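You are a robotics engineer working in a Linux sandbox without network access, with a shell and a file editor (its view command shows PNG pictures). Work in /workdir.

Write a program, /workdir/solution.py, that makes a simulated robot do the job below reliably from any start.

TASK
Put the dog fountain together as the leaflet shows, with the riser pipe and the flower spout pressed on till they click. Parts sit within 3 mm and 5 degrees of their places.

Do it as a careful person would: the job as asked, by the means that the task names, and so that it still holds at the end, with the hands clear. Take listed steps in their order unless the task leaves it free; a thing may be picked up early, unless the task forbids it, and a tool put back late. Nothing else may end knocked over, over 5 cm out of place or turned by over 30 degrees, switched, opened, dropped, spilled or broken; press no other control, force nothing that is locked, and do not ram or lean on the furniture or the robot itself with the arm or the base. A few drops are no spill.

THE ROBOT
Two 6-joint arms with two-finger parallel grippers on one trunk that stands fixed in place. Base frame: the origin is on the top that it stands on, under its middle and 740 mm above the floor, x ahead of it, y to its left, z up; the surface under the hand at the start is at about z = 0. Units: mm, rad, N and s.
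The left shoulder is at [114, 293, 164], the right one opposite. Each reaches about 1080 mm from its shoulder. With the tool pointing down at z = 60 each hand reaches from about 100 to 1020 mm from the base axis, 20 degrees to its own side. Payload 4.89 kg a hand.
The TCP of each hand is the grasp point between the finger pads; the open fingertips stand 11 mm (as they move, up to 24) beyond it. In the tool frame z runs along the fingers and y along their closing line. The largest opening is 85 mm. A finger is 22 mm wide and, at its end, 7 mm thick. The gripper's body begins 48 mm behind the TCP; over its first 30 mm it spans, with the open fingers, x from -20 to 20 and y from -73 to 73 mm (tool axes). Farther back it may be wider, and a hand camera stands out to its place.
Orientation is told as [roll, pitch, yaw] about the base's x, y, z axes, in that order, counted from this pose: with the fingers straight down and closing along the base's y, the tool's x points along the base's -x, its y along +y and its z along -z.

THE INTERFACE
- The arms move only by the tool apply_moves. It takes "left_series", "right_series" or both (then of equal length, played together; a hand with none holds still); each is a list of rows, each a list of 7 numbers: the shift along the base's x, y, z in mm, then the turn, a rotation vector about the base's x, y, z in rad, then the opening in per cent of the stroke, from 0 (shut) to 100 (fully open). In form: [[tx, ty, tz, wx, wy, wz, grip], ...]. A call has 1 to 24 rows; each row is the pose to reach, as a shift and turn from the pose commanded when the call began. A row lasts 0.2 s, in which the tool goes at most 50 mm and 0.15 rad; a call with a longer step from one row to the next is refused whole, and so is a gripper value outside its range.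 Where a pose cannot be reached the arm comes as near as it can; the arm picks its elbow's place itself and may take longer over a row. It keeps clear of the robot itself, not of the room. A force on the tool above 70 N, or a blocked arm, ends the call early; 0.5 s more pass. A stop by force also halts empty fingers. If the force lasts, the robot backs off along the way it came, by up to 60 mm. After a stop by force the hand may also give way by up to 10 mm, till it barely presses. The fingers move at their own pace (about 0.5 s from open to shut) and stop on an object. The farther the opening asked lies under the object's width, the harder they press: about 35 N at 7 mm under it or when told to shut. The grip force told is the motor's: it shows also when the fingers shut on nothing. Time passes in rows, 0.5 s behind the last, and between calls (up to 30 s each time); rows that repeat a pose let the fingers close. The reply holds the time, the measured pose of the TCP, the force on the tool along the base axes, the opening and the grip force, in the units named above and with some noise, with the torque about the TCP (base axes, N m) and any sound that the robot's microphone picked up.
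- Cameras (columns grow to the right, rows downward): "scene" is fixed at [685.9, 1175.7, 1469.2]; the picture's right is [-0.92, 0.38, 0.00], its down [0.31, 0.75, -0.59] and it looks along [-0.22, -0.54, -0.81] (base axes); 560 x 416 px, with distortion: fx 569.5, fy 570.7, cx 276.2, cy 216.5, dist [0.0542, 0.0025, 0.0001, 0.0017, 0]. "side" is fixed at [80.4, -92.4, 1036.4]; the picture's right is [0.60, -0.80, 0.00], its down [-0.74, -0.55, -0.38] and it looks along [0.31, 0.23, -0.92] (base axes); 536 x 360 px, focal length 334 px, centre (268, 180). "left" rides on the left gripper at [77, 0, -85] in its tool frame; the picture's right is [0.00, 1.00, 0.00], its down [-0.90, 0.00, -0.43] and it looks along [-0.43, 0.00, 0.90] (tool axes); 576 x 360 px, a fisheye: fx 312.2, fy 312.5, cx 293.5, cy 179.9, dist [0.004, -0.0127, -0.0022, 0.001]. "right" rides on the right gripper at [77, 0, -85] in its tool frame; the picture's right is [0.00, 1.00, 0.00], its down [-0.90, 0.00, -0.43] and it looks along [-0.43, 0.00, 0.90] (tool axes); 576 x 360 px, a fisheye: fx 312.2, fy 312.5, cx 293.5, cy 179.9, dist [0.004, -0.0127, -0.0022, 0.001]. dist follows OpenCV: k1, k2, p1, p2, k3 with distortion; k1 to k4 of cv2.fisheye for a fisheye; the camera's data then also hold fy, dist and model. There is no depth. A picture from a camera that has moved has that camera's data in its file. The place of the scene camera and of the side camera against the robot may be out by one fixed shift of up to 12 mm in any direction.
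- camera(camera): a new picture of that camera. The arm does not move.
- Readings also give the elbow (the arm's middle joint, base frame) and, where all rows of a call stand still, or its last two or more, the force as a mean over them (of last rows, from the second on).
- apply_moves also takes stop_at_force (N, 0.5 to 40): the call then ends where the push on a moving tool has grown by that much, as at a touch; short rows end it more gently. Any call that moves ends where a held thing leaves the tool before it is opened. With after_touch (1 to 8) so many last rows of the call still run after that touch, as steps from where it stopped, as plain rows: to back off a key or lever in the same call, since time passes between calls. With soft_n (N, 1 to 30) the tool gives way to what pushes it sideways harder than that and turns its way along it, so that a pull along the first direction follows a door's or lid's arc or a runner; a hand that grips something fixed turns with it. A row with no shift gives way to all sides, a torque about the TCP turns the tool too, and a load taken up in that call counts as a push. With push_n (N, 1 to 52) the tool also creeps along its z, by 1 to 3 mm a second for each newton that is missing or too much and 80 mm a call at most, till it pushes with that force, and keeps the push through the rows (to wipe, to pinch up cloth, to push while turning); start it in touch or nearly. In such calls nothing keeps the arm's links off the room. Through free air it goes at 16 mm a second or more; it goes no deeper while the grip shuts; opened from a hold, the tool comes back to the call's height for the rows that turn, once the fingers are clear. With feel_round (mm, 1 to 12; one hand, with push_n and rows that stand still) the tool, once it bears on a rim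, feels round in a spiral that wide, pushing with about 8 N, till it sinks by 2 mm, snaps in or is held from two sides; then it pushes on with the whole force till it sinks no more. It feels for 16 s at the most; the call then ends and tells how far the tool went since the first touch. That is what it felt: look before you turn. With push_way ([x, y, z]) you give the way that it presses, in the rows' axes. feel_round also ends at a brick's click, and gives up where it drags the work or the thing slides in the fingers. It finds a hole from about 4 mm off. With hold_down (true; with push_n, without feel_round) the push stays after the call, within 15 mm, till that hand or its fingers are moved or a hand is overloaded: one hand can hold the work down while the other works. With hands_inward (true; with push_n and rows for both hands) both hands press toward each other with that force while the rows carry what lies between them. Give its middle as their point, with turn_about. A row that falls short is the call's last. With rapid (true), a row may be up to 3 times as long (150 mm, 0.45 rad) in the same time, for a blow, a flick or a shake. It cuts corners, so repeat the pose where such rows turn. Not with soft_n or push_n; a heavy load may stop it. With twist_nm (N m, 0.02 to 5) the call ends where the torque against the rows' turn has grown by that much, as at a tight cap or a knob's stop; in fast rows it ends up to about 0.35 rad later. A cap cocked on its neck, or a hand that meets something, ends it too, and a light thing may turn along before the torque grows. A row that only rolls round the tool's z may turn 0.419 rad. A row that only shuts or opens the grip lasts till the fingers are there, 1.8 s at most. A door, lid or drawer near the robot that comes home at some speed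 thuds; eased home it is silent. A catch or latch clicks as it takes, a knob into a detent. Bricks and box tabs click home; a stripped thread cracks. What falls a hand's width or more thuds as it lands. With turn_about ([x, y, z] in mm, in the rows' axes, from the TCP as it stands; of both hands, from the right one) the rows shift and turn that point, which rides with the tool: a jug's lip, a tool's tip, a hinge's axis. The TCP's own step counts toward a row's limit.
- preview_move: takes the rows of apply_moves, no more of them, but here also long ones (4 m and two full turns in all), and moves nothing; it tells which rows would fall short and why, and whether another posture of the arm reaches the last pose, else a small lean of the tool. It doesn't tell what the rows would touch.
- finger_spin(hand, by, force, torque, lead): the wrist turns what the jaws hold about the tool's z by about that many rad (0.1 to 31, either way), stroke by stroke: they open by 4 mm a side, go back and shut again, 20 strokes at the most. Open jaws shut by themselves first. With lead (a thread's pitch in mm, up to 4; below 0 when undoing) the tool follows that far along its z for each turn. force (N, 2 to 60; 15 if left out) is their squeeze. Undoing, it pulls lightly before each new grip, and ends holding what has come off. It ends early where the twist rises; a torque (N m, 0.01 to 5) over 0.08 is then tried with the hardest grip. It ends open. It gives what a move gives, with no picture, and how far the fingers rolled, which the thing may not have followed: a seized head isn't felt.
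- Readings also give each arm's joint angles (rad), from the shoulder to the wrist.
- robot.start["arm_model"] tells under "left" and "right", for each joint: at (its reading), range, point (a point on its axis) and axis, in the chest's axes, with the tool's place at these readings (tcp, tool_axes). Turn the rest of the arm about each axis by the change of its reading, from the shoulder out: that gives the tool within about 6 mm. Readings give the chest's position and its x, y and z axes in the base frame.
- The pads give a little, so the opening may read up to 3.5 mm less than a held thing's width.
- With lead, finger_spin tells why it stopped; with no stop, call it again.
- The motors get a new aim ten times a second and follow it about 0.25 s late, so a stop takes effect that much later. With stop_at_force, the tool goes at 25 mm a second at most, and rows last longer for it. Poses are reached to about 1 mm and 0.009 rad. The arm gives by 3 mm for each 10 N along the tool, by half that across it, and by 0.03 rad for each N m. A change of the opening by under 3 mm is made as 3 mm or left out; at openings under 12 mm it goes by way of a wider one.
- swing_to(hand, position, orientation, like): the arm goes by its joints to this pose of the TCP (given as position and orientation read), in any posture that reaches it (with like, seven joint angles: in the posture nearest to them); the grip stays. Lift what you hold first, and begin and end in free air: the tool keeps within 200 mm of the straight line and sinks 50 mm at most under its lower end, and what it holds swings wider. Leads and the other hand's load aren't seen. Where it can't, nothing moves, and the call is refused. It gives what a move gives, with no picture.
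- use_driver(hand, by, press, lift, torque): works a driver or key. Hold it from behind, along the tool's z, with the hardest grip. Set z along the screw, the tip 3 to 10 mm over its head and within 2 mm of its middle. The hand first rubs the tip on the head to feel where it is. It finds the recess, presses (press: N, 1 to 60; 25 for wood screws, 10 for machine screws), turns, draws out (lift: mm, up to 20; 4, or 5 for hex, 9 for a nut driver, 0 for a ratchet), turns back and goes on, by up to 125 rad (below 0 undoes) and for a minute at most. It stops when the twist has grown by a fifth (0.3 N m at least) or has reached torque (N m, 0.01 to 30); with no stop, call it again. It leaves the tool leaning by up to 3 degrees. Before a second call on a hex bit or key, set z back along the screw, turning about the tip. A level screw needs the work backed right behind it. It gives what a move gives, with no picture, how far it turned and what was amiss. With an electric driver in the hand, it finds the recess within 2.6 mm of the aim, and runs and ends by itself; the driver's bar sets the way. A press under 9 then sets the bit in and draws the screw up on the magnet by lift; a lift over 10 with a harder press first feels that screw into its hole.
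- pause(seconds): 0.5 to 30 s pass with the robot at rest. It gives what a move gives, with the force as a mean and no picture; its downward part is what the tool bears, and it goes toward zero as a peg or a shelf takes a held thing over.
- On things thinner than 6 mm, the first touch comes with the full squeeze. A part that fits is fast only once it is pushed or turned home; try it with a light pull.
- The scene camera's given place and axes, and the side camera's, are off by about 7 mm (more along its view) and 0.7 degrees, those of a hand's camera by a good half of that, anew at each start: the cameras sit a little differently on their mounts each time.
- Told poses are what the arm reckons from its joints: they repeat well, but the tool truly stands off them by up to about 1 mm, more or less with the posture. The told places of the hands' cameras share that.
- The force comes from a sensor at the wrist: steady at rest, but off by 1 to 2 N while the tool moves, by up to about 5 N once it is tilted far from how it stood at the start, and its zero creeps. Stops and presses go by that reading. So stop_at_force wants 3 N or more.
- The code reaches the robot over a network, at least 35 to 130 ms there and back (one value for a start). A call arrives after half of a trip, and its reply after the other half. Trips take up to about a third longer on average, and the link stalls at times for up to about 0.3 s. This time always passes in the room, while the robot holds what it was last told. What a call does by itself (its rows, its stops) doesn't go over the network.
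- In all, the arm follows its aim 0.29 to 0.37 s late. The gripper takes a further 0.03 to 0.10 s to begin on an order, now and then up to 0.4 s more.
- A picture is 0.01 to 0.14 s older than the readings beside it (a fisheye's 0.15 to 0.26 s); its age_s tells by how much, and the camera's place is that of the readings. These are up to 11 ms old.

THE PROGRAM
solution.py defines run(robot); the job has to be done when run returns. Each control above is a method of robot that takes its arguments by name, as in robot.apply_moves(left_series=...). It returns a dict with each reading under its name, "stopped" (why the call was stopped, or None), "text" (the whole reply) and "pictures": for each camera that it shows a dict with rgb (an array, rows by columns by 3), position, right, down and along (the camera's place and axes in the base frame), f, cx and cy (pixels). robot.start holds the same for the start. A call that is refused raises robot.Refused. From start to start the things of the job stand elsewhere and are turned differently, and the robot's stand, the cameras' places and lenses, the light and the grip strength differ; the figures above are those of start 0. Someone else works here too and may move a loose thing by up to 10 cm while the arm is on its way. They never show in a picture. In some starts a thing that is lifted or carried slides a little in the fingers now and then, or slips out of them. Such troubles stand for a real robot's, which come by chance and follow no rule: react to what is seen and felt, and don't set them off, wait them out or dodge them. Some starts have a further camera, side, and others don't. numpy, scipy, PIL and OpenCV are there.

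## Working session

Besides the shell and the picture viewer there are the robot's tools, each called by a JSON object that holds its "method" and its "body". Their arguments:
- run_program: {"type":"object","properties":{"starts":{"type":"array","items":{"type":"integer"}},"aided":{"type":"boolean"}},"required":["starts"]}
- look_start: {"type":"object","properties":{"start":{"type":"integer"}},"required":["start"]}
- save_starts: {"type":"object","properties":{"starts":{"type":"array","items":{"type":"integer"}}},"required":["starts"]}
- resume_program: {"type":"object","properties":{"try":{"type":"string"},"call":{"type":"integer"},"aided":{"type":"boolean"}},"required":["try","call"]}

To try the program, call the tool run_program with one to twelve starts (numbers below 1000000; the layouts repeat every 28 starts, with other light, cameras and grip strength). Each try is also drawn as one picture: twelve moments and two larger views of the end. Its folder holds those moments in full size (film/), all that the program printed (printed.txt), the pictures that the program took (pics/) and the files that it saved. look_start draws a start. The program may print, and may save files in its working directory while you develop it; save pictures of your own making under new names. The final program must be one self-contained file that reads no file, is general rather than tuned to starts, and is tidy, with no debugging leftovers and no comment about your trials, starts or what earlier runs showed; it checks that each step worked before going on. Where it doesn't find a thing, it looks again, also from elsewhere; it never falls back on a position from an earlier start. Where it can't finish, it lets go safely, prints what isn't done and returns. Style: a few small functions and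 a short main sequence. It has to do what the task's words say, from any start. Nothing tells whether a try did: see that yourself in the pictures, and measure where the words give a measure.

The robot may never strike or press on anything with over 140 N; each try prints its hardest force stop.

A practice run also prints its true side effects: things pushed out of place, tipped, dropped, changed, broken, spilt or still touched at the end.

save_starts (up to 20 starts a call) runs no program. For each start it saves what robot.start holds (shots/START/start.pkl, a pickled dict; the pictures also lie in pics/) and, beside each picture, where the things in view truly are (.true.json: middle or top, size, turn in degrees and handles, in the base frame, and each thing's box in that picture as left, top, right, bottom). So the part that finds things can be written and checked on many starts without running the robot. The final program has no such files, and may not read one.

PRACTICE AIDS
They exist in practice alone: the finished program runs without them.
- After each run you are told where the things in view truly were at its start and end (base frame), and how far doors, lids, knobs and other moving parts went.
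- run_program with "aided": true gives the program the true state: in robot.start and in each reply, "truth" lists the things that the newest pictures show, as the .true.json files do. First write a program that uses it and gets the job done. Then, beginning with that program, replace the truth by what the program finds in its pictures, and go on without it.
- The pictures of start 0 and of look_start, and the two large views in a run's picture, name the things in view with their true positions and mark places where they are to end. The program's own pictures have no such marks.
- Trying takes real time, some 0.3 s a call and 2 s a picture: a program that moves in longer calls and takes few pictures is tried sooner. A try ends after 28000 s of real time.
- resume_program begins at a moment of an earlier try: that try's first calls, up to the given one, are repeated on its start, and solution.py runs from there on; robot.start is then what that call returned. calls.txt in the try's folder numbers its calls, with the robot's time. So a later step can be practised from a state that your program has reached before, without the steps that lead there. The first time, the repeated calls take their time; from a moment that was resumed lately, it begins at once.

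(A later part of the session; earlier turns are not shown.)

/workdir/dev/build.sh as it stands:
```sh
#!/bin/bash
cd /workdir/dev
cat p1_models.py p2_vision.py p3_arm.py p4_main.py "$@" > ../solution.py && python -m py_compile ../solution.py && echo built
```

```bash
cd /workdir/dev; cat p3_arm.py; cat p9_dev.py
```

```text
# ---------------------------------------------------------------- moving

DOWN = np.diag([-1.0, 1.0, -1.0])
OPEN = 85.0
FREE_RADIUS = 275.0  # from an arm's base: outside it the upright hand is clear of the arm
CRUISE = 165.0       # height of an empty hand on its way
TOUCH = 6.0          # the force that ends a careful move
LOOKOUTS = [(370, 460), (430, 170), (300, 60), (470, 315), (470, 0), (470, 540)]


def hand_rot(yaw, lean=0.0):
    """Fingers down; a lean about their closing line raises the camera, then a turn about the vertical."""
    return Rotation.from_euler("yz", [lean, yaw]).as_matrix() @ DOWN


def hand_pose(stance):
    return Pose(hand_rot(*stance[3:]), np.array(stance[:3], float))


def raised(stance, by):
    return np.add(stance, [0, 0, by, 0, 0])


class Arm:
    """One arm with its camera. A stance is (x, y, z, yaw, lean) of its TCP."""

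    def __init__(self, robot, side):
        self.robot, self.side, self.reply = robot, side, robot.start
        self.base = np.array(robot.start["arm_model"][side]["point"][0][:2])
        self.aim = self.stance  # the stance last commanded
        self.opening = OPEN
        self.bracket = self.tool.inverse() @ camera_pose(robot.start["pictures"][side])
        self.mount = np.zeros(6)  # how far the camera sits off its told place on the tool
        self.heard_snap = False

    def reading(self, name):
        return np.array(self.reply[f"{self.side}_{name}"], float)

    @property
    def tool(self):
        return Pose(Rotation.from_euler("xyz", self.reading("orientation")).as_matrix() @ DOWN, self.reading("position"))

    @property
    def stance(self):
        tool = self.tool
        return np.array([*tool.pos, tool.yaw, np.arctan2(tool.rot[2, 0], -tool.rot[2, 2])])

    @property
    def gap(self):
        return float(self.reading("finger_gap"))

    def series(self, stances):
        rows = []
        for stance in np.array(stances, float):
            turn = Rotation.from_matrix(hand_rot(*stance[3:]) @ hand_rot(*self.aim[3:]).T).as_rotvec()
            if abs(stance[3] - self.aim[3]) > np.pi:
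                turn -= 2 * np.pi * unit(turn)
            rows.append([*(stance[:3] - self.aim[:3]), *turn, 100 * self.opening / OPEN])
        return {f"{self.side}_series": np.array(rows).tolist()}

    def play(self, stances, **options):
        """One call with a row for each stance. Tells whether it ran to its end."""
        self.reply = self.robot.apply_moves(**self.series(stances), **options)
        self.heard_snap |= "snap" in self.reply["text"]
        if not self.reply["stopped"] and "out of reach" not in self.reply["text"] and "push_n" not in options:
            self.aim = np.array(stances[-1], float)
            self.aim[:3] += 0.25 * (self.tool.pos - self.aim[:3])
            return True
        on_line = np.linspace(self.aim, stances[-1], 1000)
        nearest = on_line[np.linalg.norm(on_line[:, :3] - self.tool.pos, axis=1).argmin()]
        self.aim = nearest if "stop_at_force" in options and np.abs(nearest - self.stance).max() < 2 else self.stance
        return False

    def set_fingers(self, opening):
        self.opening = float(np.clip(opening, 0, OPEN))
        self.play([self.aim] * 3)

    def follow(self, path, speed=42.0, **options):
        """Goes along a list of stances with a soft start and stop. Tells whether it went all the way."""
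        path = np.array([self.aim, *path], float)
        steps = np.diff(path, axis=0)
        cost = np.maximum(np.linalg.norm(steps[:, :3], axis=1) / speed, np.linalg.norm(steps[:, 3:], axis=1) / 0.135)
        marks = np.r_[0, np.cumsum(cost + 1e-6)]
        if marks[-1] < 0.02:
            return True
        pace = np.ones(int(np.ceil(marks[-1])) + 1)
        pace[[0, -1]] = 0.5
        due = np.cumsum(pace) / pace.sum() * marks[-1]
        stances = np.array([np.interp(due, marks, column) for column in path.T]).T
        batches = np.array_split(np.r_[stances, stances[-1:]], np.ceil((len(stances) + 1) / 24))
        return all(self.play(batch, **options) for batch in batches)

    def creep(self, goal, force=TOUCH):
        """Goes slowly straight to a stance. Tells whether it got there without a touch."""
        return self.follow([goal], speed=4.0, stop_at_force=force)

    def route(self, goal, height):
        """Up to a height, across at a safe distance from the arm's base, and down to the goal."""
        ends = np.array([self.aim, goal], float)
        if apart(*ends) < 25 and abs(ends[1, 3] - ends[0, 3]) < 0.3:
            return [ends[1]]
        ends[:, 2] = np.maximum(ends[:, 2], height)
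        across = np.linspace(*ends, 9)
        offsets = across[:, :2] - self.base
        across[:, :2] = self.base + unit(offsets) * np.maximum(np.linalg.norm(offsets, axis=1), FREE_RADIUS)[:, None]
        return [*across, ends[1], np.array(goal, float)]

    def handy_yaw(self, place):
        """A yaw that leaves room for the wrist near the arm's own base, and for the camera near the other's."""
        offset = place[:2] - self.base
        if np.hypot(*offset) < FREE_RADIUS:
            return np.arctan2(offset[1], offset[0])
        return np.copysign(0.5, place[1]) if place[1] * self.base[1] < 0 else 0.0

    def travel(self, goal, height=CRUISE):
        """Goes to a stance. Where the other arm is in the way, it tries again from a step farther out."""
        if not self.follow(self.route(goal, height)) and "other arm" in self.reply["text"] and self.aim[2] > 100:
            self.follow([self.aim + [50, 0, 0, 0, 0]])
            self.follow(self.route(goal, height))

    def reaches(self, goal, height=CRUISE):
        """Whether the arm gets to a stance, with a little to spare toward its base."""
        spare = np.add(goal, [*8 * unit(self.base - goal[:2]), 0, 0, 0])
        path = [*self.route(goal, height)[:-1], *np.linspace(np.r_[goal[:2], height, goal[3:]], goal, 9), spare]
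        return "fall short" not in self.robot.preview_move(**self.series(path))["text"]

    def look(self):
        picture = self.robot.camera(camera=self.side)["pictures"][self.side]
        return View(picture, self.tool, self.gap, self.bracket, self.mount)

    def lookouts(self):
        """Stances high over the table with the camera looking straight down; the first is out of the way."""
        return [(x, y * np.sign(self.base[1]), 320, 0, 0.45) for x, y in LOOKOUTS]


# ================= development hooks
import pickle, sys, time
np.set_printoptions(suppress=True, precision=2, linewidth=220)
LOG = []; TRUTH = [[]]; CALLS = [0]; MOVES = []; CUR = ['']; KNOWN = {}
import builtins, io
TEXT = io.StringIO()
def print(*a):
    builtins.print(*a, file=TEXT)
    if str(a[0]).startswith(('Stopped', 'SUM')): builtins.print(*a)
def _flush():
    open('log.txt', 'w').write(TEXT.getvalue())
    pickle.dump(dict(views=LOG, moves=MOVES), open('log.pkl', 'wb'))
def _tr(name):
    return [(t['centre'], t['yaw'], t['tilt'], t['foot_top_z']) for t in TRUTH[0] if name in t['name']]
_look = Arm.look
def look(self):
    v = _look(self)
    f = sys._getframe(1)
    if f.f_code.co_name == 'look': f = sys._getframe(3)
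    pic = dict(v.lens); pic['rgb'] = cv2.imencode('.png', np.asarray(pic['rgb']))[1].tobytes()
    LOG.append(dict(tag=f.f_code.co_name, part=CUR[0], line=f.f_lineno, side=self.side, pic=pic, tool=tuple(v.tool), gap=self.gap, mount=self.mount.copy(), bracket=tuple(self.bracket), truth=TRUTH[0], call=CALLS[0], items=[]))
    v.index = len(LOG) - 1
    print(f' [{CALLS[0]}] look {v.index} {f.f_code.co_name} {self.side} t={self.reply["clock"]} at', self.stance, 'gap', self.gap, _tr(CUR[0]) if CUR[0] else '')
    for t in TRUTH[0]:
        if 'filter' in t['name'] and 'carbon' in t['name'] or 'pot' in t['name']: continue
        old = KNOWN.get(t['name'])
        if old is not None and np.linalg.norm(np.subtract(old, t['centre'])) > 2.5 and not (CUR[0] and CUR[0] in t['name']): print('   !! MOVED', t['name'], old, t['centre'], t['tilt'])
        KNOWN[t['name']] = t['centre']
    return v
Arm.look = look
_fit = fit
def fit(part, guess, view, *a, **k):
    s = _fit(part, guess, view, *a, **k)
    f = sys._getframe(1)
    if f.f_code.co_name not in ('search', '<listcomp>', 'look', 'best_turn'):
        h = view.tool.inverse() @ s.pose
        print('      fit', part.name, s.pose.pos, 'yaw %.3f tilt %.3f q %.2f' % (s.pose.yaw, s.pose.tilt, s.quality), 'in hand', h.pos, '%.3f' % np.arctan2(h.rot[0, 2], -h.rot[2, 2]))
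        LOG[view.index]['items'].append((part.name, tuple(s.pose), s.quality))
    return s
_search = search
def search(part, view, centre, reach, *a, **k):
    t = time.time(); r = _search(part, view, centre, reach, *a, **k)
    print('      search', view.index, part.name, [(s.pose.pos[:2].round(1).tolist(), round(float(s.pose.yaw), 3), round(float(s.quality), 2)) for s in r[:3] if s.quality > 0.4 or s is r[0]], '%.1fs' % (time.time() - t))
    if r: LOG[view.index]['items'].append((part.name, tuple(r[0].pose), r[0].quality))
    return r
search.__name__ = 'search'
_fit_mount = fit_mount
def fit_mount(views, basin):
    m, b = _fit_mount(views, basin)
    print('   mount', m * [1, 1, 1, 1e3, 1e3, 1e3], b.pos, [round(float(quality(BASIN, b, v)), 2) for v in views], _tr('basin'))
    for v in views: LOG[v.index]['mount'] = m
    return m, b
_play = Arm.play
def play(self, stances, **o):
    old = self.aim.copy(); ok = _play(self, stances, **o)
    MOVES.append(dict(side=self.side, frm=old, aim=self.aim.copy(), stance=self.stance, opt=o, ok=ok, part=CUR[0], force=self.reading('ft_force'), gap=self.gap, call=CALLS[0]))
    extra = [l for l in self.reply['text'].split('\n') if not l.startswith(('left_', 'right_', 'chest', 'clock')) and 'joints allow' not in l]
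    extra = [l.replace('the force on the tool changed by as much as was asked', 'touch').replace("; the commanded pose now lies on the row's line, as far along as the tool got", '') for l in extra]
    if extra: print(f' [{CALLS[0]}] move t={self.reply["clock"]}', o, 'at', self.stance, 'gap', self.gap, 'F', self.reading('ft_force'), extra)
    return ok
Arm.play = play
_llook = Load.look
def llook(self):
    try:
        return _llook(self)
    finally:
        LOG[-1]['items'].append((self.shape.name, tuple(self.pose), 1.0))
Load.look = llook
_install = install
def install(bench, part):
    CUR[0] = part.name; print('=====', part.name)
    return _install(bench, part)
def _wrap(name):
    f = globals()[name]
    def g(*a, **k):
        try:
            r = f(*a, **k)
        except Exception as e:
            print('   ##', name, 'raised', repr(e)); raise
        if not r and name not in ('set_down', 'stand_up', 'take_out', 'nudge', 'drag'): print('   ##', name, 'failed')
        if name in ('set_down', 'stand_up', 'take_out', 'nudge', 'drag'): print('   ##', name)
        return r
    globals()[name] = g
for _n in ('plan_grasp', 'pick_up', 'bring_over', 'lower_in', 'is_seated', 'set_down', 'stand_up', 'take_out', 'sight_seat', 'nudge', 'drag'): _wrap(_n)
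_run = run
def run(robot):
    for name in ('camera', 'apply_moves', 'preview_move', 'pause', 'swing_to'):
        def wrapped(_f=getattr(robot, name), _n=name, **k):
            CALLS[0] += 1
            r = _f(**k)
            if _n == 'camera': TRUTH[0] = r.get('truth', [])
            return r
        setattr(robot, name, wrapped)
    try:
        _run(robot)
    finally:
        _flush()
```

```bash
cd /workdir/dev; cat p1_models.py; cat p2_vision.py
```

```text
"""Puts the dog fountain together in the order of its leaflet.

The parts are found by fitting edge models to the pictures of the hand cameras,
whose mounts are calibrated on the basin first. Units: mm, rad, N.
"""
from collections import deque, namedtuple
from dataclasses import dataclass, replace
from itertools import product

import cv2
import numpy as np
from scipy.spatial.transform import Rotation

UP = np.array([0.0, 0.0, 1.0])


class Pose(namedtuple("Pose", "rot pos")):
    """A rigid frame: a 3 x 3 rotation and a position."""

    def __call__(self, points):
        return np.asarray(points) @ self.rot.T + self.pos

    def __matmul__(self, other):
        return Pose(self.rot @ other.rot, self(other.pos))

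    def inverse(self):
        return Pose(self.rot.T, -self.rot.T @ self.pos)

    def nudged(self, twist, axes=np.eye(3)):
        """Shifted by twist[:3] and turned about its origin by twist[3:], both in the given axes."""
        return Pose(turn_by(axes @ twist[3:]) @ self.rot, self.pos + axes @ twist[:3])

    @property
    def yaw(self):
        return np.arctan2(-self.rot[0, 1], self.rot[1, 1])

    @property
    def tilt(self):
        return np.arccos(np.clip(self.rot[2, 2], -1, 1))


def turn_by(vector):
    return Rotation.from_rotvec(vector).as_matrix()


def upright(x, y, z=0.0, yaw=0.0):
    return Pose(turn_by(yaw * UP), np.array([x, y, z], float))


def wrap(angle, period):
    return (angle + period / 2) % period - period / 2


def unit(vectors):
    return vectors / (np.linalg.norm(vectors, axis=-1, keepdims=True) + 1e-9)


def apart(a, b):
    """The level distance between two points."""
    return np.hypot(a[0] - b[0], a[1] - b[1])


# ---------------------------------------------------------------- the parts

# A mix of red, green and blue that is higher just inside an edge than just outside it.
LIGHT, DARK = (1, 0, 0), (-1, 0, 0)
PALE, BLACK, GREY = (0, 1, 0), (0, -1, 0), (1, -1, 0)
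SKY, NAVY, NOT_NAVY, YELLOW = (-1, 0, 1), (0, -1, 1), (0, 1, -1), (1, 0, -1)


def facing(points, outward, eye, arc):
    """Which points lie on the arc that is 'near' to the eye, 'far' from it, or on either."""
    toward = (unit(eye - points) * outward).sum(1)
    return {"near": toward > 0.03, "far": toward < 0.03, "all": toward < 2}[arc]


def ring(radius, z, colour, arc="all", rounding=0.0):
    """A level circle about the part's axis, or the outline of a round lip on that circle."""
    angles = np.linspace(0, 2 * np.pi, int(np.clip(2.5 * radius, 20, 100)), endpoint=False)
    outward = np.c_[np.cos(angles), np.sin(angles), 0 * angles]
    points, along = radius * outward + z * UP, np.cross(UP, outward)

    def seen_from(eye):
        keep = facing(points, outward, eye, arc)
        bulge = rounding * unit(np.cross(along, eye - points))
        return (points + bulge)[keep], outward[keep], along[keep], colour
    return seen_from


def flanks(radius, low, high, colour, foot=0.0):
    """The two lines that bound an upright cylinder in a picture, where its foot does not lie behind them."""
    heights = np.arange(low, high, 3.0)

    def seen_from(eye):
        spread = np.arccos(min(1, radius / (np.hypot(*eye[:2]) + 1e-9)))
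        angles = np.repeat(np.arctan2(eye[1], eye[0]) + np.array([-spread, spread]), len(heights))
        outward = np.c_[np.cos(angles), np.sin(angles), 0 * angles]
        points = radius * outward + np.tile(heights, 2)[:, None] * UP
        keep = (spread > 1.1) & (points[:, 2] * np.hypot(*eye[:2]) > foot * (eye[2] - points[:, 2]))
        return points[keep], outward[keep], np.tile(UP, (keep.sum(), 1)), colour
    return seen_from


def lines(segments, z, colour, arc="all", spacing=4.0):
    """Level straight edges, each with its inside on its left."""
    points, along = [], []
    for start, end in np.array(segments, float):
        count = max(1, round(np.linalg.norm(end - start) / spacing))
        for share in (np.arange(count) + 1) / (count + 1):
            points.append([*(start + share * (end - start)), z])
            along.append([*unit(end - start), 0])
    points, along = np.array(points), np.array(along)
    outward = np.cross(along, UP)

    def seen_from(eye):
        keep = facing(points, outward, eye, arc)
        return points[keep], outward[keep], along[keep], colour
    return seen_from


def flattened(edge, share):
    """An edge of a part that is squeezed along its y to a share of its width."""
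    scale = np.array([1, share, 1])

    def seen_from(eye):
        points, outward, along, colour = edge(eye / scale)
        return points * scale, unit(outward / scale), unit(along * scale), colour
    return seen_from


def brow(edge, up):
    """The stretch of a level edge that bounds its body in a picture: up is 1 at the body's top and -1 at its foot."""
    def seen_from(eye):
        points, outward, along, colour = edge(eye)
        keep = ((eye - points) * outward).sum(1) * (eye[2] - points[:, 2]) * up < 0
        return points[keep], (outward + up * UP)[keep], along[keep], colour
    return seen_from


def drum(radius, low, high, colour):
    """The edges of a cylinder, from whatever side it is seen."""
    return [brow(ring(radius, low, colour), -1), flanks(radius, low + 1, high, colour), brow(ring(radius, high, colour), 1)]


def tipped(edge, frame, solids):
    """An edge of a part that lies in a frame, as far as nothing of the part is before or behind it."""
    def seen_from(eye):
        eye = frame.inverse()(eye)
        points, outward, along, colour = edge(eye)
        keep = ~hidden(points, eye, solids) & ~hidden(points, 2 * points - eye, solids)
        return frame(points[keep]), outward[keep] @ frame.rot.T, along[keep] @ frame.rot.T, colour
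    return seen_from


def oblong(half_x, half_y, x=0.0, y=0.0):
    corners = [(x + half_x, y - half_y), (x + half_x, y + half_y),
               (x - half_x, y + half_y), (x - half_x, y - half_y)]
    return list(zip(corners, corners[1:] + corners[:1]))


def petals():
    corners = np.array([(13, -5.7, 0), (18.8, -8.1, 0), (26.4, 0, 0), (18.8, 8.1, 0), (13, 5.7, 0)])
    turned = [upright(0, 0, yaw=k * np.pi / 3)(corners)[:, :2] for k in range(6)]
    return [pair for petal in turned for pair in zip(petal, petal[1:])]


@dataclass(frozen=True, eq=False)
class Part:
    """A part in its own frame, whose origin is the middle of its foot."""
    name: str
    edges: list
    solids: list          # (radius, low z, high z) of cylinders that hide what lies behind them
    radius: float
    height: float
    period: float = 0.0   # the turn after which it looks the same; 0 if it is round
    width: float = 0.0    # between the fingers
    slack: float = 3.5    # how much less than that the opening may read
    tips: float = 0.0     # height of the fingertips over its foot when it is held
    entry: float = 0.0    # height of its foot where it first meets the fountain
    seat: float = 0.0     # height of its foot in the finished fountain
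    grip: float = 0.0     # the opening asked of the fingers
    snaps: bool = False
    fallen: Pose = None   # for a part that has fallen over: the frame that the hand is to turn upright


def slats(x):
    """The dark slots in the floor of a pocket whose middle lies at x."""
    return lines([side for k in range(8) for side in oblong(14.1, 1.45, x, 7.4 * (k - 3.5))], 3.4, DARK, spacing=14)


def lying(part, edges, solids, hold, tilt, roll, level, **grip):
    """A part that has fallen toward x. It is gripped hold mm up its axis, at a point level mm over the origin."""
    def frame(angle):
        return Pose(turn_by([0, angle, 0]), level * UP) @ upright(0, 0, -hold, roll)
    return Part(part.name, [tipped(edge, frame(tilt), solids) for edge in edges], [],
                radius=max(part.radius, part.height - hold), height=level + part.radius,
                period=part.period if tilt == np.pi else 2 * np.pi, tips=max(3, level - 14),
                fallen=frame(min(tilt, MOST_TURN)), **grip)


MOST_TURN = 1.66      # how far the hand can turn a part over in one grip
POCKET_OFFSET = 52.0  # from the middle of the filter plate

RIM = Part("basin", [ring(92.3, 73.8, SKY, rounding=6.1)], [], 98, 78)
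BASIN = Part("basin", [*RIM.edges, ring(28, 14.8, PALE, "far"), ring(22, 12.4, BLACK)], [], 98, 78)
PUMP = Part("pump", [ring(20, 27.5, BLACK, "far"), ring(20, 27.5, GREY, "near"), ring(19.9, 0.5, BLACK, "near")],
            [(19.5, 0, 27)], 20, 42, width=40, tips=10, entry=15, seat=9)
SLEEVE = Part("foam sleeve", [ring(28.2, 21.7, NAVY, "far"), ring(20.3, 21.6, NOT_NAVY, "near"),
                              ring(28, -0.3, NAVY, "near"), flanks(28.1, 3, 20, NAVY)],
              [(28, 0, 22)], 28, 22, width=56, tips=5, entry=51, seat=15)
SQUEEZED = Part("squeezed sleeve", [flattened(edge, 0.69) for edge in SLEEVE.edges], [], 28, 22, width=38, grip=36)
TIP = Part("riser's tip", [ring(3.2, 65.5, DARK), ring(5.6, 65.1, LIGHT, "far")], [], 6, 66, seat=39)
RISER = Part("riser pipe", [*TIP.edges, ring(13.2, 3.5, LIGHT, "far"), ring(12.9, 1.6, LIGHT, "near"),
                            flanks(8.2, 28, 55, LIGHT, foot=13)],
             [(8, 0, 56), (5.6, 56, 65)], 13, 66, width=16, tips=26, entry=51, seat=39, snaps=True)
PLATE = Part("filter plate", [ring(88.1, 7.5, LIGHT, rounding=1.8), ring(8.9, 21.2, DARK),
                              slats(-POCKET_OFFSET), slats(POCKET_OFFSET)],
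             [(89, 0, 3), (16, 0, 21)], 89, 22, period=np.pi, width=32, tips=6, entry=105, seat=45)
POCKET = Part("pocket", [slats(-POCKET_OFFSET)], [], 89, 10, period=2 * np.pi)
WALLS = Part("pocket's walls", [lines(oblong(20.7, 33.7, -POCKET_OFFSET), 10, DARK, "far")], [], 89, 10)
FILTER = Part("carbon filter", [lines(oblong(17.2, 30.25), 16.9, DARK), lines(oblong(19.7, 32.7), 16.3, LIGHT, "far"),
                                lines(oblong(19.8, 33), 0.8, LIGHT, "near")],
              [(19, 0, 16)], 39, 17, period=np.pi, width=66, tips=6, entry=55, seat=48)
DISH = Part("drinking dish", [ring(99.1, 8.9, LIGHT), ring(16.3, 21.6, LIGHT, "far"), ring(8.8, 21.7, DARK)],
            [(98, 0, 2), (16, 0, 22)], 99, 22, width=32, tips=6, entry=105, seat=70)
FLOWER = Part("flower spout", [lines(petals(), 24.4, YELLOW), ring(3.7, 33.3, DARK)],
              [(11, 0, 29)], 25, 33, period=np.pi / 3, width=43, tips=10, entry=105, seat=95, snaps=True)
STEPS = [PUMP, SLEEVE, RISER, PLATE, FILTER, FILTER, DISH, FLOWER]
HELD = {SLEEVE: SQUEEZED, PLATE: replace(PLATE, edges=PLATE.edges[:2], period=0)}  # what is fitted in the fingers
SUNK = {PUMP: replace(PUMP, edges=PUMP.edges[:2]), FILTER: replace(FILTER, edges=FILTER.edges[:1])}  # only the top shows
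AIMED_AT = {PUMP: BASIN, SLEEVE: SUNK[PUMP], RISER: SLEEVE, PLATE: TIP, DISH: TIP, FLOWER: TIP}

RISER_SIDE = ([*drum(12.8, 0, 3.5, LIGHT), *drum(8.1, 3.5, 56, LIGHT)[1:], *drum(5.6, 56, 65.5, LIGHT)[1:]],
              [(12.5, 0, 3.5), (8, 0, 56), (5.5, 0, 65)])
FLOWER_SIDE = ([*drum(12.3, 0, 20, YELLOW)[:2], *drum(11.3, 25, 28.5, YELLOW)[1:], brow(ring(6.5, 33.3, YELLOW), 1),
                brow(lines(petals(), 22.2, YELLOW), -1), brow(lines(petals(), 24.4, YELLOW), 1)],
               [(12.3, 0, 31), (20.5, 20.5, 25)])
FLOWER_RESTS = [(1.13, np.pi / 6, 20.6), (1.03, 0.11, 21), (1.03, -0.11, 21),  # on its stem and two petals or one
                (np.pi, 0, 10.8), (2.76, np.pi / 6, 11.4), (2.76, 0, 11.4)]    # on its dome, alone or with petals
FALLEN = {RISER.name: [lying(RISER, *RISER_SIDE, 30, 1.66, 0, 10, width=16)],
          FLOWER.name: [lying(FLOWER, *FLOWER_SIDE, 22.5, *rest, width=50, slack=11) for rest in FLOWER_RESTS]}


# ---------------------------------------------------------------- seeing

Outline = namedtuple("Outline", "points outward along colour")
Matches = namedtuple("Matches", "points pixels normals found")
Sighting = namedtuple("Sighting", "part pose quality")

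ON_TABLE = np.array([20, 20, 0, 0, 0, 0.3])           # how far a fit may move a pose, along and about each axis
IN_FINGERS = np.array([0, 0.7, 1, 0, 0, 0.012])
WIDE_IN_FINGERS = np.array([0.5, 0.7, 1, 0.005, 0.03, 0])
IN_BASIN = np.array([1, 1, 0, 0, 0, 0.03])
ALONG_POCKET = np.array([0, 2, 0, 0, 0, 0])
ON_SEAT = np.array([2, 2, 2, 0, 0, 0.05])
MOUNT_PLAY = np.array([6, 6, 6, 0.012, 0.012, 0.012])


def finger_reach(gap):
    """How far the fingertips stand beyond the TCP at this opening."""
    return np.sqrt(57.15 ** 2 - (gap / 2 - 5.2) ** 2) - 32.9


def finger_boxes(gap, margin):
    """The lowest and highest corners of boxes round the pads, fingers and links, in the tool's frame."""
    tip, pad = finger_reach(gap), gap / 2
    boxes = np.array([[(-11, pad, tip - 38), (11, pad + 9, tip)], [(-12, pad, tip - 38), (12, pad + 20, tip - 10)],
                      [(-20, pad + 2, -60), (20, pad + 36, tip - 30)]]) + [[-margin], [margin]]
    return np.concatenate([boxes, np.sort(boxes * (1, -1, 1), axis=1)])


def behind_boxes(points, eye, boxes):
    ends = (boxes[:, :, None] - eye) / (points - eye + 1e-9)
    first, last = ends.min(1).max(-1), ends.max(1).min(-1)
    return ((first < last) & (first < 1) & (last > 0)).any(0)


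def hidden(points, eye, solids):
    """Which points lie behind one of the upright cylinders."""
    rays = eye - points
    result = np.zeros(len(points), bool)
    for radius, low, high in solids:
        ends = (np.array([[low + 0.6], [high - 0.6]]) - points[:, 2]) / (rays[:, 2] + 1e-9)
        first, last = np.maximum(ends.min(0), 0), np.minimum(ends.max(0), 1)
        nearest = -(points * rays)[:, :2].sum(1) / ((rays[:, :2] ** 2).sum(1) + 1e-9)
        closest = points + np.clip(nearest, first, last)[:, None] * rays
        result |= (first < last) & (np.hypot(closest[:, 0], closest[:, 1]) < radius - 0.6)
    return result


def outline(part, eye):
    """The points of the part's edges that an eye sees, all in the part's frame."""
    pieces = [edge(eye) for edge in part.edges]
    columns = [np.concatenate([piece[k] for piece in pieces]) for k in range(3)]
    columns.append(np.concatenate([np.tile(piece[3], (len(piece[0]), 1)) for piece in pieces]))
    shown = ~hidden(columns[0], eye, part.solids)
    return Outline(*(column[shown] for column in columns))


def sample(image, pixels):
    flat = pixels.reshape(len(pixels), -1, 2).astype(np.float32)
    return cv2.remap(image, flat, None, cv2.INTER_LINEAR).reshape(pixels.shape[:-1] + image.shape[2:])


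def camera_pose(picture):
    axes = Rotation.from_matrix(np.array([picture[key] for key in ("right", "down", "along")]).T)
    return Pose(axes.as_matrix(), np.array(picture["position"], float))


class View:
    """A picture from a hand's fisheye camera, with the place of the tool that took it."""

    def __init__(self, picture, tool, gap, bracket, mount):
        self.lens, self.tool, self.gap, self.told, self.mount = picture, tool, gap, tool @ bracket, mount
        self.image = cv2.GaussianBlur(np.asarray(picture["rgb"], np.float32) / 255, (0, 0), 0.8)
        self.screens = []  # (pose, solids) of things that stand in the way

    @property
    def camera(self):
        return self.told.nudged(self.mount, self.told.rot)

    def project(self, points):
        local = self.camera.inverse()(points)
        off_axis = np.hypot(local[..., 0], local[..., 1]) + 1e-9
        angle = np.arctan2(off_axis, local[..., 2])
        scale = angle * np.polyval([*self.lens["dist"][::-1], 1], angle ** 2) / off_axis
        focal, centre = (self.lens["f"], self.lens["fy"]), (self.lens["cx"], self.lens["cy"])
        return local[..., :2] * scale[..., None] * focal + centre

    def frames(self, pixels):
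        return np.all((pixels > 4) & (pixels < np.array(self.image.shape[1::-1]) - 5), axis=-1)

    def shows(self, points):
        """Which points lie in the picture and behind neither the fingers nor a screen."""
        eye, into = self.camera.pos, self.tool.inverse()
        boxes = finger_boxes(self.gap, 0.5 if self.mount.any() else 9)
        result = self.frames(self.project(points)) & ~behind_boxes(into(points), into(eye), boxes)
        for pose, solids in self.screens:
            result &= ~hidden(pose.inverse()(points), pose.inverse()(eye), solids)
        return result

    def edges(self, part, pose):
        """The part's outline with its pixels and their outward normals."""
        seen = outline(part, pose.inverse()(self.camera.pos))
        pixels, ahead, outside = self.project(pose(seen.points + np.stack([0 * seen.along, seen.along, seen.outward]) / 2))
        normals = unit((ahead - pixels)[:, ::-1] * (1, -1))
        normals *= np.where((normals * (outside - pixels)).sum(1) < 0, -1, 1)[:, None]
        return seen, pixels, normals

    def contrast(self, inner, outer, colour):
        """How much more of an edge's colour there is at the inner pixels, for the light there."""
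        a, b = sample(self.image, inner), sample(self.image, outer)
        return ((a - b) * colour[:, None]).sum(-1), (a + b).mean(-1) / 2 + 0.1


def match(part, pose, view, window):
    """Looks for each point of the outline along its normal, up to window pixels away."""
    seen, pixels, normals = view.edges(part, pose)
    shown = view.shows(pose(seen.points))
    if not shown.any():
        return Matches(np.zeros((0, 3)), np.zeros((0, 2)), np.zeros((0, 2)), np.zeros(0, bool))
    pixels, normals = pixels[shown], normals[shown]
    steps = np.arange(-window - 0.5, window + 0.6, 0.5)
    probes = pixels[:, None] + steps[:, None] * normals[:, None]
    step, light = view.contrast(probes - normals[:, None], probes + normals[:, None], seen.colour[shown])
    before, at, after = step[:, :-2], step[:, 1:-1], step[:, 2:]
    strength = at / light[:, 1:-1] * ((at >= before) & (at > after))
    rows = np.arange(len(pixels))
    best = rows, np.argmax(np.tanh(strength / 0.2) * np.exp(-0.5 * (steps[1:-1] / window) ** 2), axis=1)
    bend = np.minimum(before[best] - 2 * at[best] + after[best], -1e-9)
    offset = steps[1:-1][best[1]] + np.clip(0.25 * (before[best] - after[best]) / bend, -0.5, 0.5)
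    return Matches(seen.points[shown], pixels + offset[:, None] * normals, normals, strength[best] > 0.025)


def misses(matches, pose, view):
    """How many pixels each matched point lies off its edge."""
    off = ((view.project(pose(matches.points)) - matches.pixels) * matches.normals).sum(1)
    return off[matches.found]


def solve(residuals, values, play, scale):
    """A few robust Gauss-Newton steps on values that are expected to lie within play of zero."""
    free = np.diag(play)[play > 0]
    for _ in range(3):
        now = residuals(values)
        slopes = np.array([(residuals(values + 1e-4 * step) - now) / 1e-4 for step in free])
        weighted = slopes / (1 + (now / scale) ** 2) / (2 * scale) ** 2
        pull = weighted @ now + (values[play > 0] / play[play > 0])
        values = values - np.linalg.solve(weighted @ slopes.T + np.eye(len(free)), pull) @ free
    return values


def quality(part, pose, view):
    """The share of the visible outline that lies on an edge in the picture."""
    slack = 0.8 + 0.25 * view.lens["f"] / np.linalg.norm(view.camera.pos - pose([0, 0, part.height / 2]))
    matches = match(part, pose, view, 2)
    return (np.abs(misses(matches, pose, view)) < slack).sum() / max(len(matches.found), 20)


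def fit(part, guess, view, play=ON_TABLE, axes=np.eye(3), windows=(6, 4, 2.5, 2)):
    """Moves the guessed pose till the part's outline lies on the edges in the picture."""
    play = play * [1, 1, 1, 1, 1, part.period > 0]
    twist = np.zeros(6)
    for window in windows:
        matches = match(part, guess.nudged(twist, axes), view, window)
        twist = solve(lambda t: misses(matches, guess.nudged(t, axes), view), twist, play, window / 3.5)
    pose = guess.nudged(twist, axes)
    return Sighting(part, pose, quality(part, pose, view))


def best_turn(part, pose, view, reach, play=ON_TABLE):
    """The best fit among many turns of a pose, since a row of slots also fits when it is one slot off."""
    turns = np.arange(-reach, reach, 0.04)
    fits = [fit(part, upright(*pose.pos, pose.yaw + turn), view, play, windows=(2.5, 2, 2)) for turn in turns]
    return max(fits, key=lambda seen: seen.quality - 0.02 * apart(seen.pose.pos, pose.pos)
               - 0.03 * abs(wrap(seen.pose.yaw - pose.yaw, 2 * np.pi)))


def rough_scores(part, pose, view, shifts):
    """How well the picture agrees with the part's outline at each of many shifts of a pose."""
    seen, pixels, normals = view.edges(part, pose)
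    some = slice(None, None, max(1, len(pixels) // 45))
    probes = pixels[some, None] + view.project(pose.pos + shifts) - view.project(pose.pos)
    across = 1.5 * normals[some, None]
    step, light = view.contrast(probes - across, probes + across, seen.colour[some])
    shown = view.frames(probes) & view.shows(pose(seen.points[some]))[:, None]
    return (np.tanh(step / light / 0.15) * shown).sum(0) / np.maximum(shown.sum(0), 0.7 * len(probes))


def search(part, view, centre, reach, z=0.0):
    """The likeliest places of the upright part within reach of a point, best first."""
    pitch = np.clip((view.camera.pos[2] - z) / 130, 1, 3)
    shifts = np.mgrid[-6:6, -6:6, 0:1].reshape(3, -1).T * pitch
    spans = [np.arange(-np.ceil(half / pitch / 12), half / pitch / 12 + 0.5) for half in np.broadcast_to(reach, 2)]
    tiles = np.stack(np.meshgrid(*spans, [0]), -1).reshape(-1, 3) * 12 * pitch + [centre[0], centre[1], z]
    ranked = []
    for tile in tiles[view.frames(view.project(tiles))]:
        for yaw in np.arange(0, part.period or 0.1, np.pi / 18):
            scores = rough_scores(part, upright(*tile, yaw), view, shifts)
            ranked.append((scores.max(), *(tile + shifts[scores.argmax()]), yaw))
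    guesses = []
    for _, *place in sorted(ranked, reverse=True):
        if len(guesses) < 6 and all(apart(place, other) > 10 for other in guesses):
            guesses.append(place)
    sightings = [fit(part, upright(*place), view, windows=(5, 4, 3, 2)) for place in guesses]
    if part.period:
        sightings = [best_turn(part, seen.pose, view, 0.6) if seen.quality > 0.55 else seen for seen in sightings]
    return sorted(sightings, key=lambda sighting: -sighting.quality)


def fit_mount(views, basin):
    """Finds how the camera truly sits on the hand from several views of the basin."""
    def residuals(values):
        for view in views:
            view.mount = values[:6]
        return np.concatenate([misses(m, basin.nudged(values[6:]), view) for m, view in zip(matches, views)])

    values = np.r_[views[0].mount, np.zeros(6)]
    for window in (24, 14, 8, 4, 2.5, 2):
        matches = [match(BASIN, basin.nudged(values[6:]), view, window) for view in views]
        values = solve(residuals, values, np.r_[MOUNT_PLAY, 20, 20, 0, 0, 0, 0], window / 5)
        residuals(values)
    return values[:6], basin.nudged(values[6:])
```

```bash
cd /workdir/dev; ./build.sh p9_dev.py; cat ev.py; ls ../runs | tail -30
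```

```text
built
"""events of runs: ev.py 19 20"""
import sys,glob,re
for d in sorted(sum([glob.glob(f'/workdir/runs/{int(a):03d}_*') for a in sys.argv[1:]],[]),key=lambda d:(d.split('/')[-1][:3],int(d.split('start')[-1]))):
    try: T=open(d+'/log.txt').read().split('\n')
    except FileNotFoundError: continue
    out=[]
    for l in T:
        if l.startswith('====='): out.append('| '+l[6:].split()[-1][:6])
        elif '##' in l: out.append('['+l.split('##')[1].strip()+']')
        elif 'feel_round' in l: out.append('feel'+(re.search(r'touch: (\[.*?\])',l).group(1).replace(' ','') if 'touch: [' in l else ''))
        elif l.startswith('   check'): out.append(l.split()[-1])
        elif 'MOVED' in l: out.append('<moved %s>'%l.split()[3])
        elif 'left the tool' in l: out.append('<slip>')
        elif l.startswith('Stopped'): out.append(l[:70])
        elif l.startswith('   mount'): out.append('m')
    print(d.split('/')[-1],' '.join(out))
039_start50
039_start51
039_start52
039_start53
039_start54
039_start55
040_start56
040_start57
040_start58
040_start59
040_start60
040_start61
040_start62
040_start63
040_start64
040_start65
040_start66
040_start67
041_start58
041_start59
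041_start60
041_start62
042_start56
042_start57
042_start60
042_start63
043_start57
043_start60
043_start63
043_start64
```

{"method": "run_program", "body": {"starts": [56,57,63,61,67,68,69,70], "aided": true}}

```text
start 56: the program ran to its end; ended at 371 s after 225 calls; force stops 0; side effects: none; picture: runs/044_start56/film.png
truly, at the start (base frame, mm): fountain basin middle [298.0, 142.0, 39.0], turned -91.0 degrees; cordless pump middle [284.0, 578.0, 21.0], turned -66.0 degrees; foam sleeve middle [403.0, 575.0, 11.0], turned -102.0 degrees; filter plate middle [295.0, 385.0, 11.0], turned -70.0 degrees; carbon filter middle [481.0, 182.0, 9.0], turned 8.0 degrees; carbon filter middle [452.0, -31.0, 9.0], turned 23.0 degrees; drinking dish middle [298.0, -91.0, 11.0], turned -90.0 degrees; riser pipe middle [375.0, -235.0, 33.0], turned 145.0 degrees; flower spout middle [477.0, -250.0, 17.0], turned -145.0 degrees; leaflet middle [639.0, 125.0, 133.0], turned -93.0 degrees; clay flowerpot middle [665.0, 730.0, 44.0], turned -180.0 degrees
truly, at the end (base frame, mm): fountain basin middle [298.0, 142.0, 39.0], turned -91.0 degrees; cordless pump middle [298.0, 143.0, 30.0], turned -118.0 degrees; foam sleeve middle [298.0, 143.0, 26.0], turned -110.0 degrees; filter plate middle [298.0, 144.0, 56.0], turned -89.0 degrees; carbon filter middle [298.0, 92.0, 57.0], turned 90.0 degrees; carbon filter middle [298.0, 196.0, 57.0], turned -89.0 degrees; drinking dish middle [299.0, 144.0, 81.0], turned -61.0 degrees; riser pipe middle [298.0, 143.0, 72.0], turned -168.0 degrees; flower spout middle [298.0, 143.0, 112.0], turned -89.0 degrees; clay flowerpot middle [675.0, -410.0, 44.0], turned -180.0 degrees

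start 57: the program ran to its end; ended at 407 s after 246 calls; force stops 0; side effects: none; picture: runs/044_start57/film.png
truly, at the start (base frame, mm): fountain basin middle [254.0, 143.0, 39.0], turned -99.0 degrees; cordless pump middle [267.0, 536.0, 21.0], turned -119.0 degrees; foam sleeve middle [427.0, 553.0, 11.0], turned -55.0 degrees; filter plate middle [274.0, 384.0, 11.0], turned -78.0 degrees; carbon filter middle [452.0, 315.0, 9.0], turned -1.0 degrees; carbon filter middle [430.0, -42.0, 9.0], turned -14.0 degrees; drinking dish middle [266.0, -98.0, 11.0], turned -90.0 degrees; riser pipe middle [327.0, -280.0, 33.0], turned 151.0 degrees; flower spout middle [399.0, -278.0, 17.0], turned 152.0 degrees; leaflet middle [626.0, 215.0, 133.0], turned -95.0 degrees
truly, at the end (base frame, mm): fountain basin middle [254.0, 143.0, 39.0], turned -99.0 degrees; cordless pump middle [255.0, 143.0, 30.0], turned -176.0 degrees; foam sleeve middle [255.0, 142.0, 26.0], turned -49.0 degrees; filter plate middle [255.0, 142.0, 56.0], turned -94.0 degrees; carbon filter middle [251.0, 90.0, 57.0], turned 86.0 degrees; carbon filter middle [259.0, 194.0, 57.0], turned -93.0 degrees; drinking dish middle [254.0, 143.0, 81.0], turned -61.0 degrees; riser pipe middle [255.0, 143.0, 72.0], turned -179.0 degrees; flower spout middle [255.0, 143.0, 112.0], turned -150.0 degrees; clay flowerpot middle [675.0, -410.0, 44.0], turned 180.0 degrees; leaflet middle [626.0, 215.0, 133.0], turned -95.0 degrees

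start 63: the program ran to its end; ended at 412 s after 241 calls; force stops 0; side effects: none; picture: runs/044_start63/film.png
truly, at the start (base frame, mm): fountain basin middle [259.0, 144.0, 39.0], turned -98.0 degrees; cordless pump middle [222.0, 579.0, 21.0], turned -91.0 degrees; foam sleeve middle [406.0, 571.0, 11.0], turned -77.0 degrees; filter plate middle [293.0, 379.0, 11.0], turned -76.0 degrees; carbon filter middle [454.0, 217.0, 9.0], turned 21.0 degrees; carbon filter middle [451.0, 85.0, 9.0], turned 5.0 degrees; drinking dish middle [274.0, -86.0, 11.0], turned -92.0 degrees; riser pipe middle [201.0, -220.0, 33.0], turned -171.0 degrees; flower spout middle [393.0, -243.0, 17.0], turned -142.0 degrees; leaflet middle [630.0, 179.0, 133.0], turned -86.0 degrees; clay flowerpot middle [665.0, 730.0, 44.0], turned 180.0 degrees; clay flowerpot middle [675.0, -410.0, 44.0], turned 180.0 degrees
truly, at the end (base frame, mm): fountain basin middle [311.0, 114.0, 39.0], turned -94.0 degrees; cordless pump middle [311.0, 114.0, 30.0], turned -168.0 degrees; foam sleeve middle [311.0, 114.0, 26.0], turned -75.0 degrees; filter plate middle [310.0, 113.0, 56.0], turned -90.0 degrees; carbon filter middle [310.0, 62.0, 57.0], turned 90.0 degrees; carbon filter middle [311.0, 165.0, 57.0], turned -90.0 degrees; drinking dish middle [311.0, 114.0, 81.0], turned -64.0 degrees; riser pipe middle [311.0, 114.0, 72.0], turned 166.0 degrees; flower spout middle [311.0, 114.0, 112.0], turned -90.0 degrees; clay flowerpot middle [675.0, -410.0, 44.0], turned 180.0 degrees; leaflet middle [630.0, 179.0, 133.0], turned -86.0 degrees

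start 61: the program ran to its end; ended at 423 s after 273 calls; force stops 0; side effects: none; picture: runs/044_start61/film.png
truly, at the start (base frame, mm): fountain basin middle [296.0, 143.0, 39.0], turned -85.0 degrees; cordless pump middle [202.0, 559.0, 21.0], turned -81.0 degrees; foam sleeve middle [461.0, 447.0, 11.0], turned -106.0 degrees; filter plate middle [256.0, 380.0, 11.0], turned -70.0 degrees; carbon filter middle [431.0, 323.0, 9.0], turned -39.0 degrees; carbon filter middle [495.0, 24.0, 9.0], turned -6.0 degrees; drinking dish middle [288.0, -93.0, 11.0], turned -85.0 degrees; riser pipe middle [122.0, -110.0, 33.0], turned -169.0 degrees; flower spout middle [481.0, -240.0, 17.0], turned -172.0 degrees; leaflet middle [645.0, 131.0, 133.0], turned -87.0 degrees; clay flowerpot middle [665.0, 730.0, 44.0], turned 180.0 degrees
truly, at the end (base frame, mm): fountain basin middle [296.0, 143.0, 39.0], turned -85.0 degrees; foam sleeve middle [296.0, 143.0, 26.0], turned -112.0 degrees; filter plate middle [296.0, 141.0, 56.0], turned -92.0 degrees; carbon filter middle [297.0, 193.0, 57.0], turned -92.0 degrees; carbon filter middle [295.0, 89.0, 57.0], turned 88.0 degrees; drinking dish middle [297.0, 142.0, 81.0], turned -51.0 degrees; riser pipe middle [296.0, 142.0, 72.0], turned -135.0 degrees; flower spout middle [296.0, 142.0, 112.0], turned -150.0 degrees; clay flowerpot middle [675.0, -410.0, 44.0], turned 180.0 degrees

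start 67: the program ran to its end; ended at 374 s after 245 calls; force stops 0; side effects: none; picture: runs/044_start67/film.png
truly, at the start (base frame, mm): fountain basin middle [291.0, 142.0, 39.0], turned -91.0 degrees; cordless pump middle [124.0, 532.0, 21.0], turned -70.0 degrees; foam sleeve middle [241.0, 554.0, 11.0], turned -113.0 degrees; filter plate middle [246.0, 375.0, 11.0], turned -68.0 degrees; carbon filter middle [493.0, 164.0, 9.0], turned -5.0 degrees; carbon filter middle [430.0, 83.0, 9.0], turned 6.0 degrees; drinking dish middle [296.0, -90.0, 11.0], turned -84.0 degrees; riser pipe middle [204.0, -257.0, 33.0], turned 178.0 degrees; flower spout middle [331.0, -250.0, 17.0], turned -157.0 degrees; leaflet middle [640.0, 130.0, 133.0], turned -87.0 degrees
truly, at the end (base frame, mm): fountain basin middle [291.0, 142.0, 39.0], turned -91.0 degrees; cordless pump middle [291.0, 141.0, 30.0], turned -153.0 degrees; foam sleeve middle [291.0, 142.0, 26.0], turned -139.0 degrees; filter plate middle [291.0, 142.0, 56.0], turned -90.0 degrees; carbon filter middle [291.0, 89.0, 57.0], turned 89.0 degrees; carbon filter middle [292.0, 194.0, 57.0], turned -91.0 degrees; drinking dish middle [291.0, 142.0, 81.0], turned -55.0 degrees; riser pipe middle [291.0, 141.0, 72.0], turned 152.0 degrees; flower spout middle [291.0, 141.0, 112.0], turned -150.0 degrees; clay flowerpot middle [675.0, -410.0, 44.0], turned -180.0 degrees

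start 68: the program ran to its end; ended at 556 s after 283 calls; force stops 0; side effects: none; picture: runs/044_start68/film.png
truly, at the start (base frame, mm): fountain basin middle [288.0, 145.0, 39.0], turned -87.0 degrees; cordless pump middle [268.0, 583.0, 21.0], turned -114.0 degrees; foam sleeve middle [464.0, 508.0, 11.0], turned -89.0 degrees; filter plate middle [289.0, 389.0, 11.0], turned -76.0 degrees; carbon filter middle [440.0, 285.0, 9.0], turned -15.0 degrees; carbon filter middle [485.0, -9.0, 9.0], turned 19.0 degrees; drinking dish middle [305.0, -99.0, 11.0], turned -89.0 degrees; riser pipe middle [284.0, -235.0, 33.0], turned -164.0 degrees; flower spout middle [413.0, -265.0, 17.0], turned 163.0 degrees; leaflet middle [658.0, 171.0, 133.0], turned -92.0 degrees; clay flowerpot middle [665.0, 730.0, 44.0], turned 180.0 degrees; clay flowerpot middle [675.0, -410.0, 44.0], turned 180.0 degrees
truly, at the end (base frame, mm): fountain basin middle [288.0, 145.0, 39.0], turned -87.0 degrees; cordless pump middle [289.0, 144.0, 30.0], turned 173.0 degrees; foam sleeve middle [289.0, 145.0, 26.0], turned -88.0 degrees; filter plate middle [289.0, 145.0, 56.0], turned -95.0 degrees; carbon filter middle [294.0, 197.0, 57.0], turned -95.0 degrees; carbon filter middle [286.0, 93.0, 57.0], turned 86.0 degrees; drinking dish middle [289.0, 145.0, 81.0], turned -61.0 degrees; riser pipe middle [289.0, 144.0, 72.0], turned -133.0 degrees; flower spout middle [289.0, 144.0, 112.0], turned -150.0 degrees; clay flowerpot middle [675.0, -410.0, 44.0], turned 180.0 degrees

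start 69: the program ran to its end; ended at 369 s after 228 calls; force stops 0; side effects: none; picture: runs/044_start69/film.png
truly, at the start (base frame, mm): fountain basin middle [268.0, 141.0, 39.0], turned -90.0 degrees; cordless pump middle [195.0, 553.0, 21.0], turned -108.0 degrees; foam sleeve middle [408.0, 536.0, 11.0], turned -89.0 degrees; filter plate middle [281.0, 372.0, 11.0], turned -87.0 degrees; carbon filter middle [466.0, 226.0, 9.0], turned -10.0 degrees; carbon filter middle [472.0, 45.0, 9.0], turned 5.0 degrees; drinking dish middle [297.0, -87.0, 11.0], turned -96.0 degrees; riser pipe middle [278.0, -239.0, 33.0], turned 167.0 degrees; flower spout middle [374.0, -277.0, 17.0], turned 163.0 degrees; leaflet middle [648.0, 245.0, 133.0], turned -93.0 degrees; clay flowerpot middle [665.0, 730.0, 44.0], turned 180.0 degrees
truly, at the end (base frame, mm): fountain basin middle [268.0, 141.0, 39.0], turned -90.0 degrees; foam sleeve middle [268.0, 141.0, 26.0], turned -88.0 degrees; filter plate middle [269.0, 140.0, 56.0], turned -91.0 degrees; carbon filter middle [267.0, 87.0, 57.0], turned 89.0 degrees; carbon filter middle [270.0, 192.0, 57.0], turned -91.0 degrees; drinking dish middle [269.0, 141.0, 81.0], turned -68.0 degrees; riser pipe middle [269.0, 141.0, 72.0], turned -167.0 degrees; flower spout middle [269.0, 141.0, 112.0], turned -149.0 degrees; clay flowerpot middle [675.0, -410.0, 44.0], turned 180.0 degrees; leaflet middle [648.0, 245.0, 133.0], turned -93.0 degrees

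start 70: the program ran to its end; ended at 389 s after 247 calls; force stops 0; side effects: none; picture: runs/044_start70/film.png
truly, at the start (base frame, mm): fountain basin middle [300.0, 136.0, 39.0], turned -86.0 degrees; cordless pump middle [243.0, 568.0, 21.0], turned -93.0 degrees; foam sleeve middle [376.0, 574.0, 11.0], turned -91.0 degrees; filter plate middle [269.0, 374.0, 11.0], turned -71.0 degrees; carbon filter middle [443.0, 196.0, 9.0], turned -4.0 degrees; carbon filter middle [471.0, -25.0, 9.0], turned -11.0 degrees; drinking dish middle [295.0, -85.0, 11.0], turned -90.0 degrees; riser pipe middle [332.0, -248.0, 33.0], turned 161.0 degrees; flower spout middle [469.0, -198.0, 17.0], turned -169.0 degrees; leaflet middle [617.0, 270.0, 133.0], turned -93.0 degrees; clay flowerpot middle [675.0, -410.0, 44.0], turned -180.0 degrees
truly, at the end (base frame, mm): fountain basin middle [300.0, 136.0, 39.0], turned -86.0 degrees; cordless pump middle [300.0, 136.0, 30.0], turned -169.0 degrees; foam sleeve middle [301.0, 136.0, 26.0], turned -98.0 degrees; filter plate middle [301.0, 136.0, 56.0], turned -90.0 degrees; carbon filter middle [301.0, 84.0, 57.0], turned 90.0 degrees; carbon filter middle [301.0, 188.0, 57.0], turned -90.0 degrees; drinking dish middle [301.0, 136.0, 81.0], turned -61.0 degrees; riser pipe middle [300.0, 136.0, 72.0], turned -173.0 degrees; flower spout middle [300.0, 136.0, 112.0], turned -150.0 degrees; leaflet middle [617.0, 270.0, 133.0], turned -93.0 degrees; clay flowerpot middle [675.0, -410.0, 44.0], turned -180.0 degrees
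```

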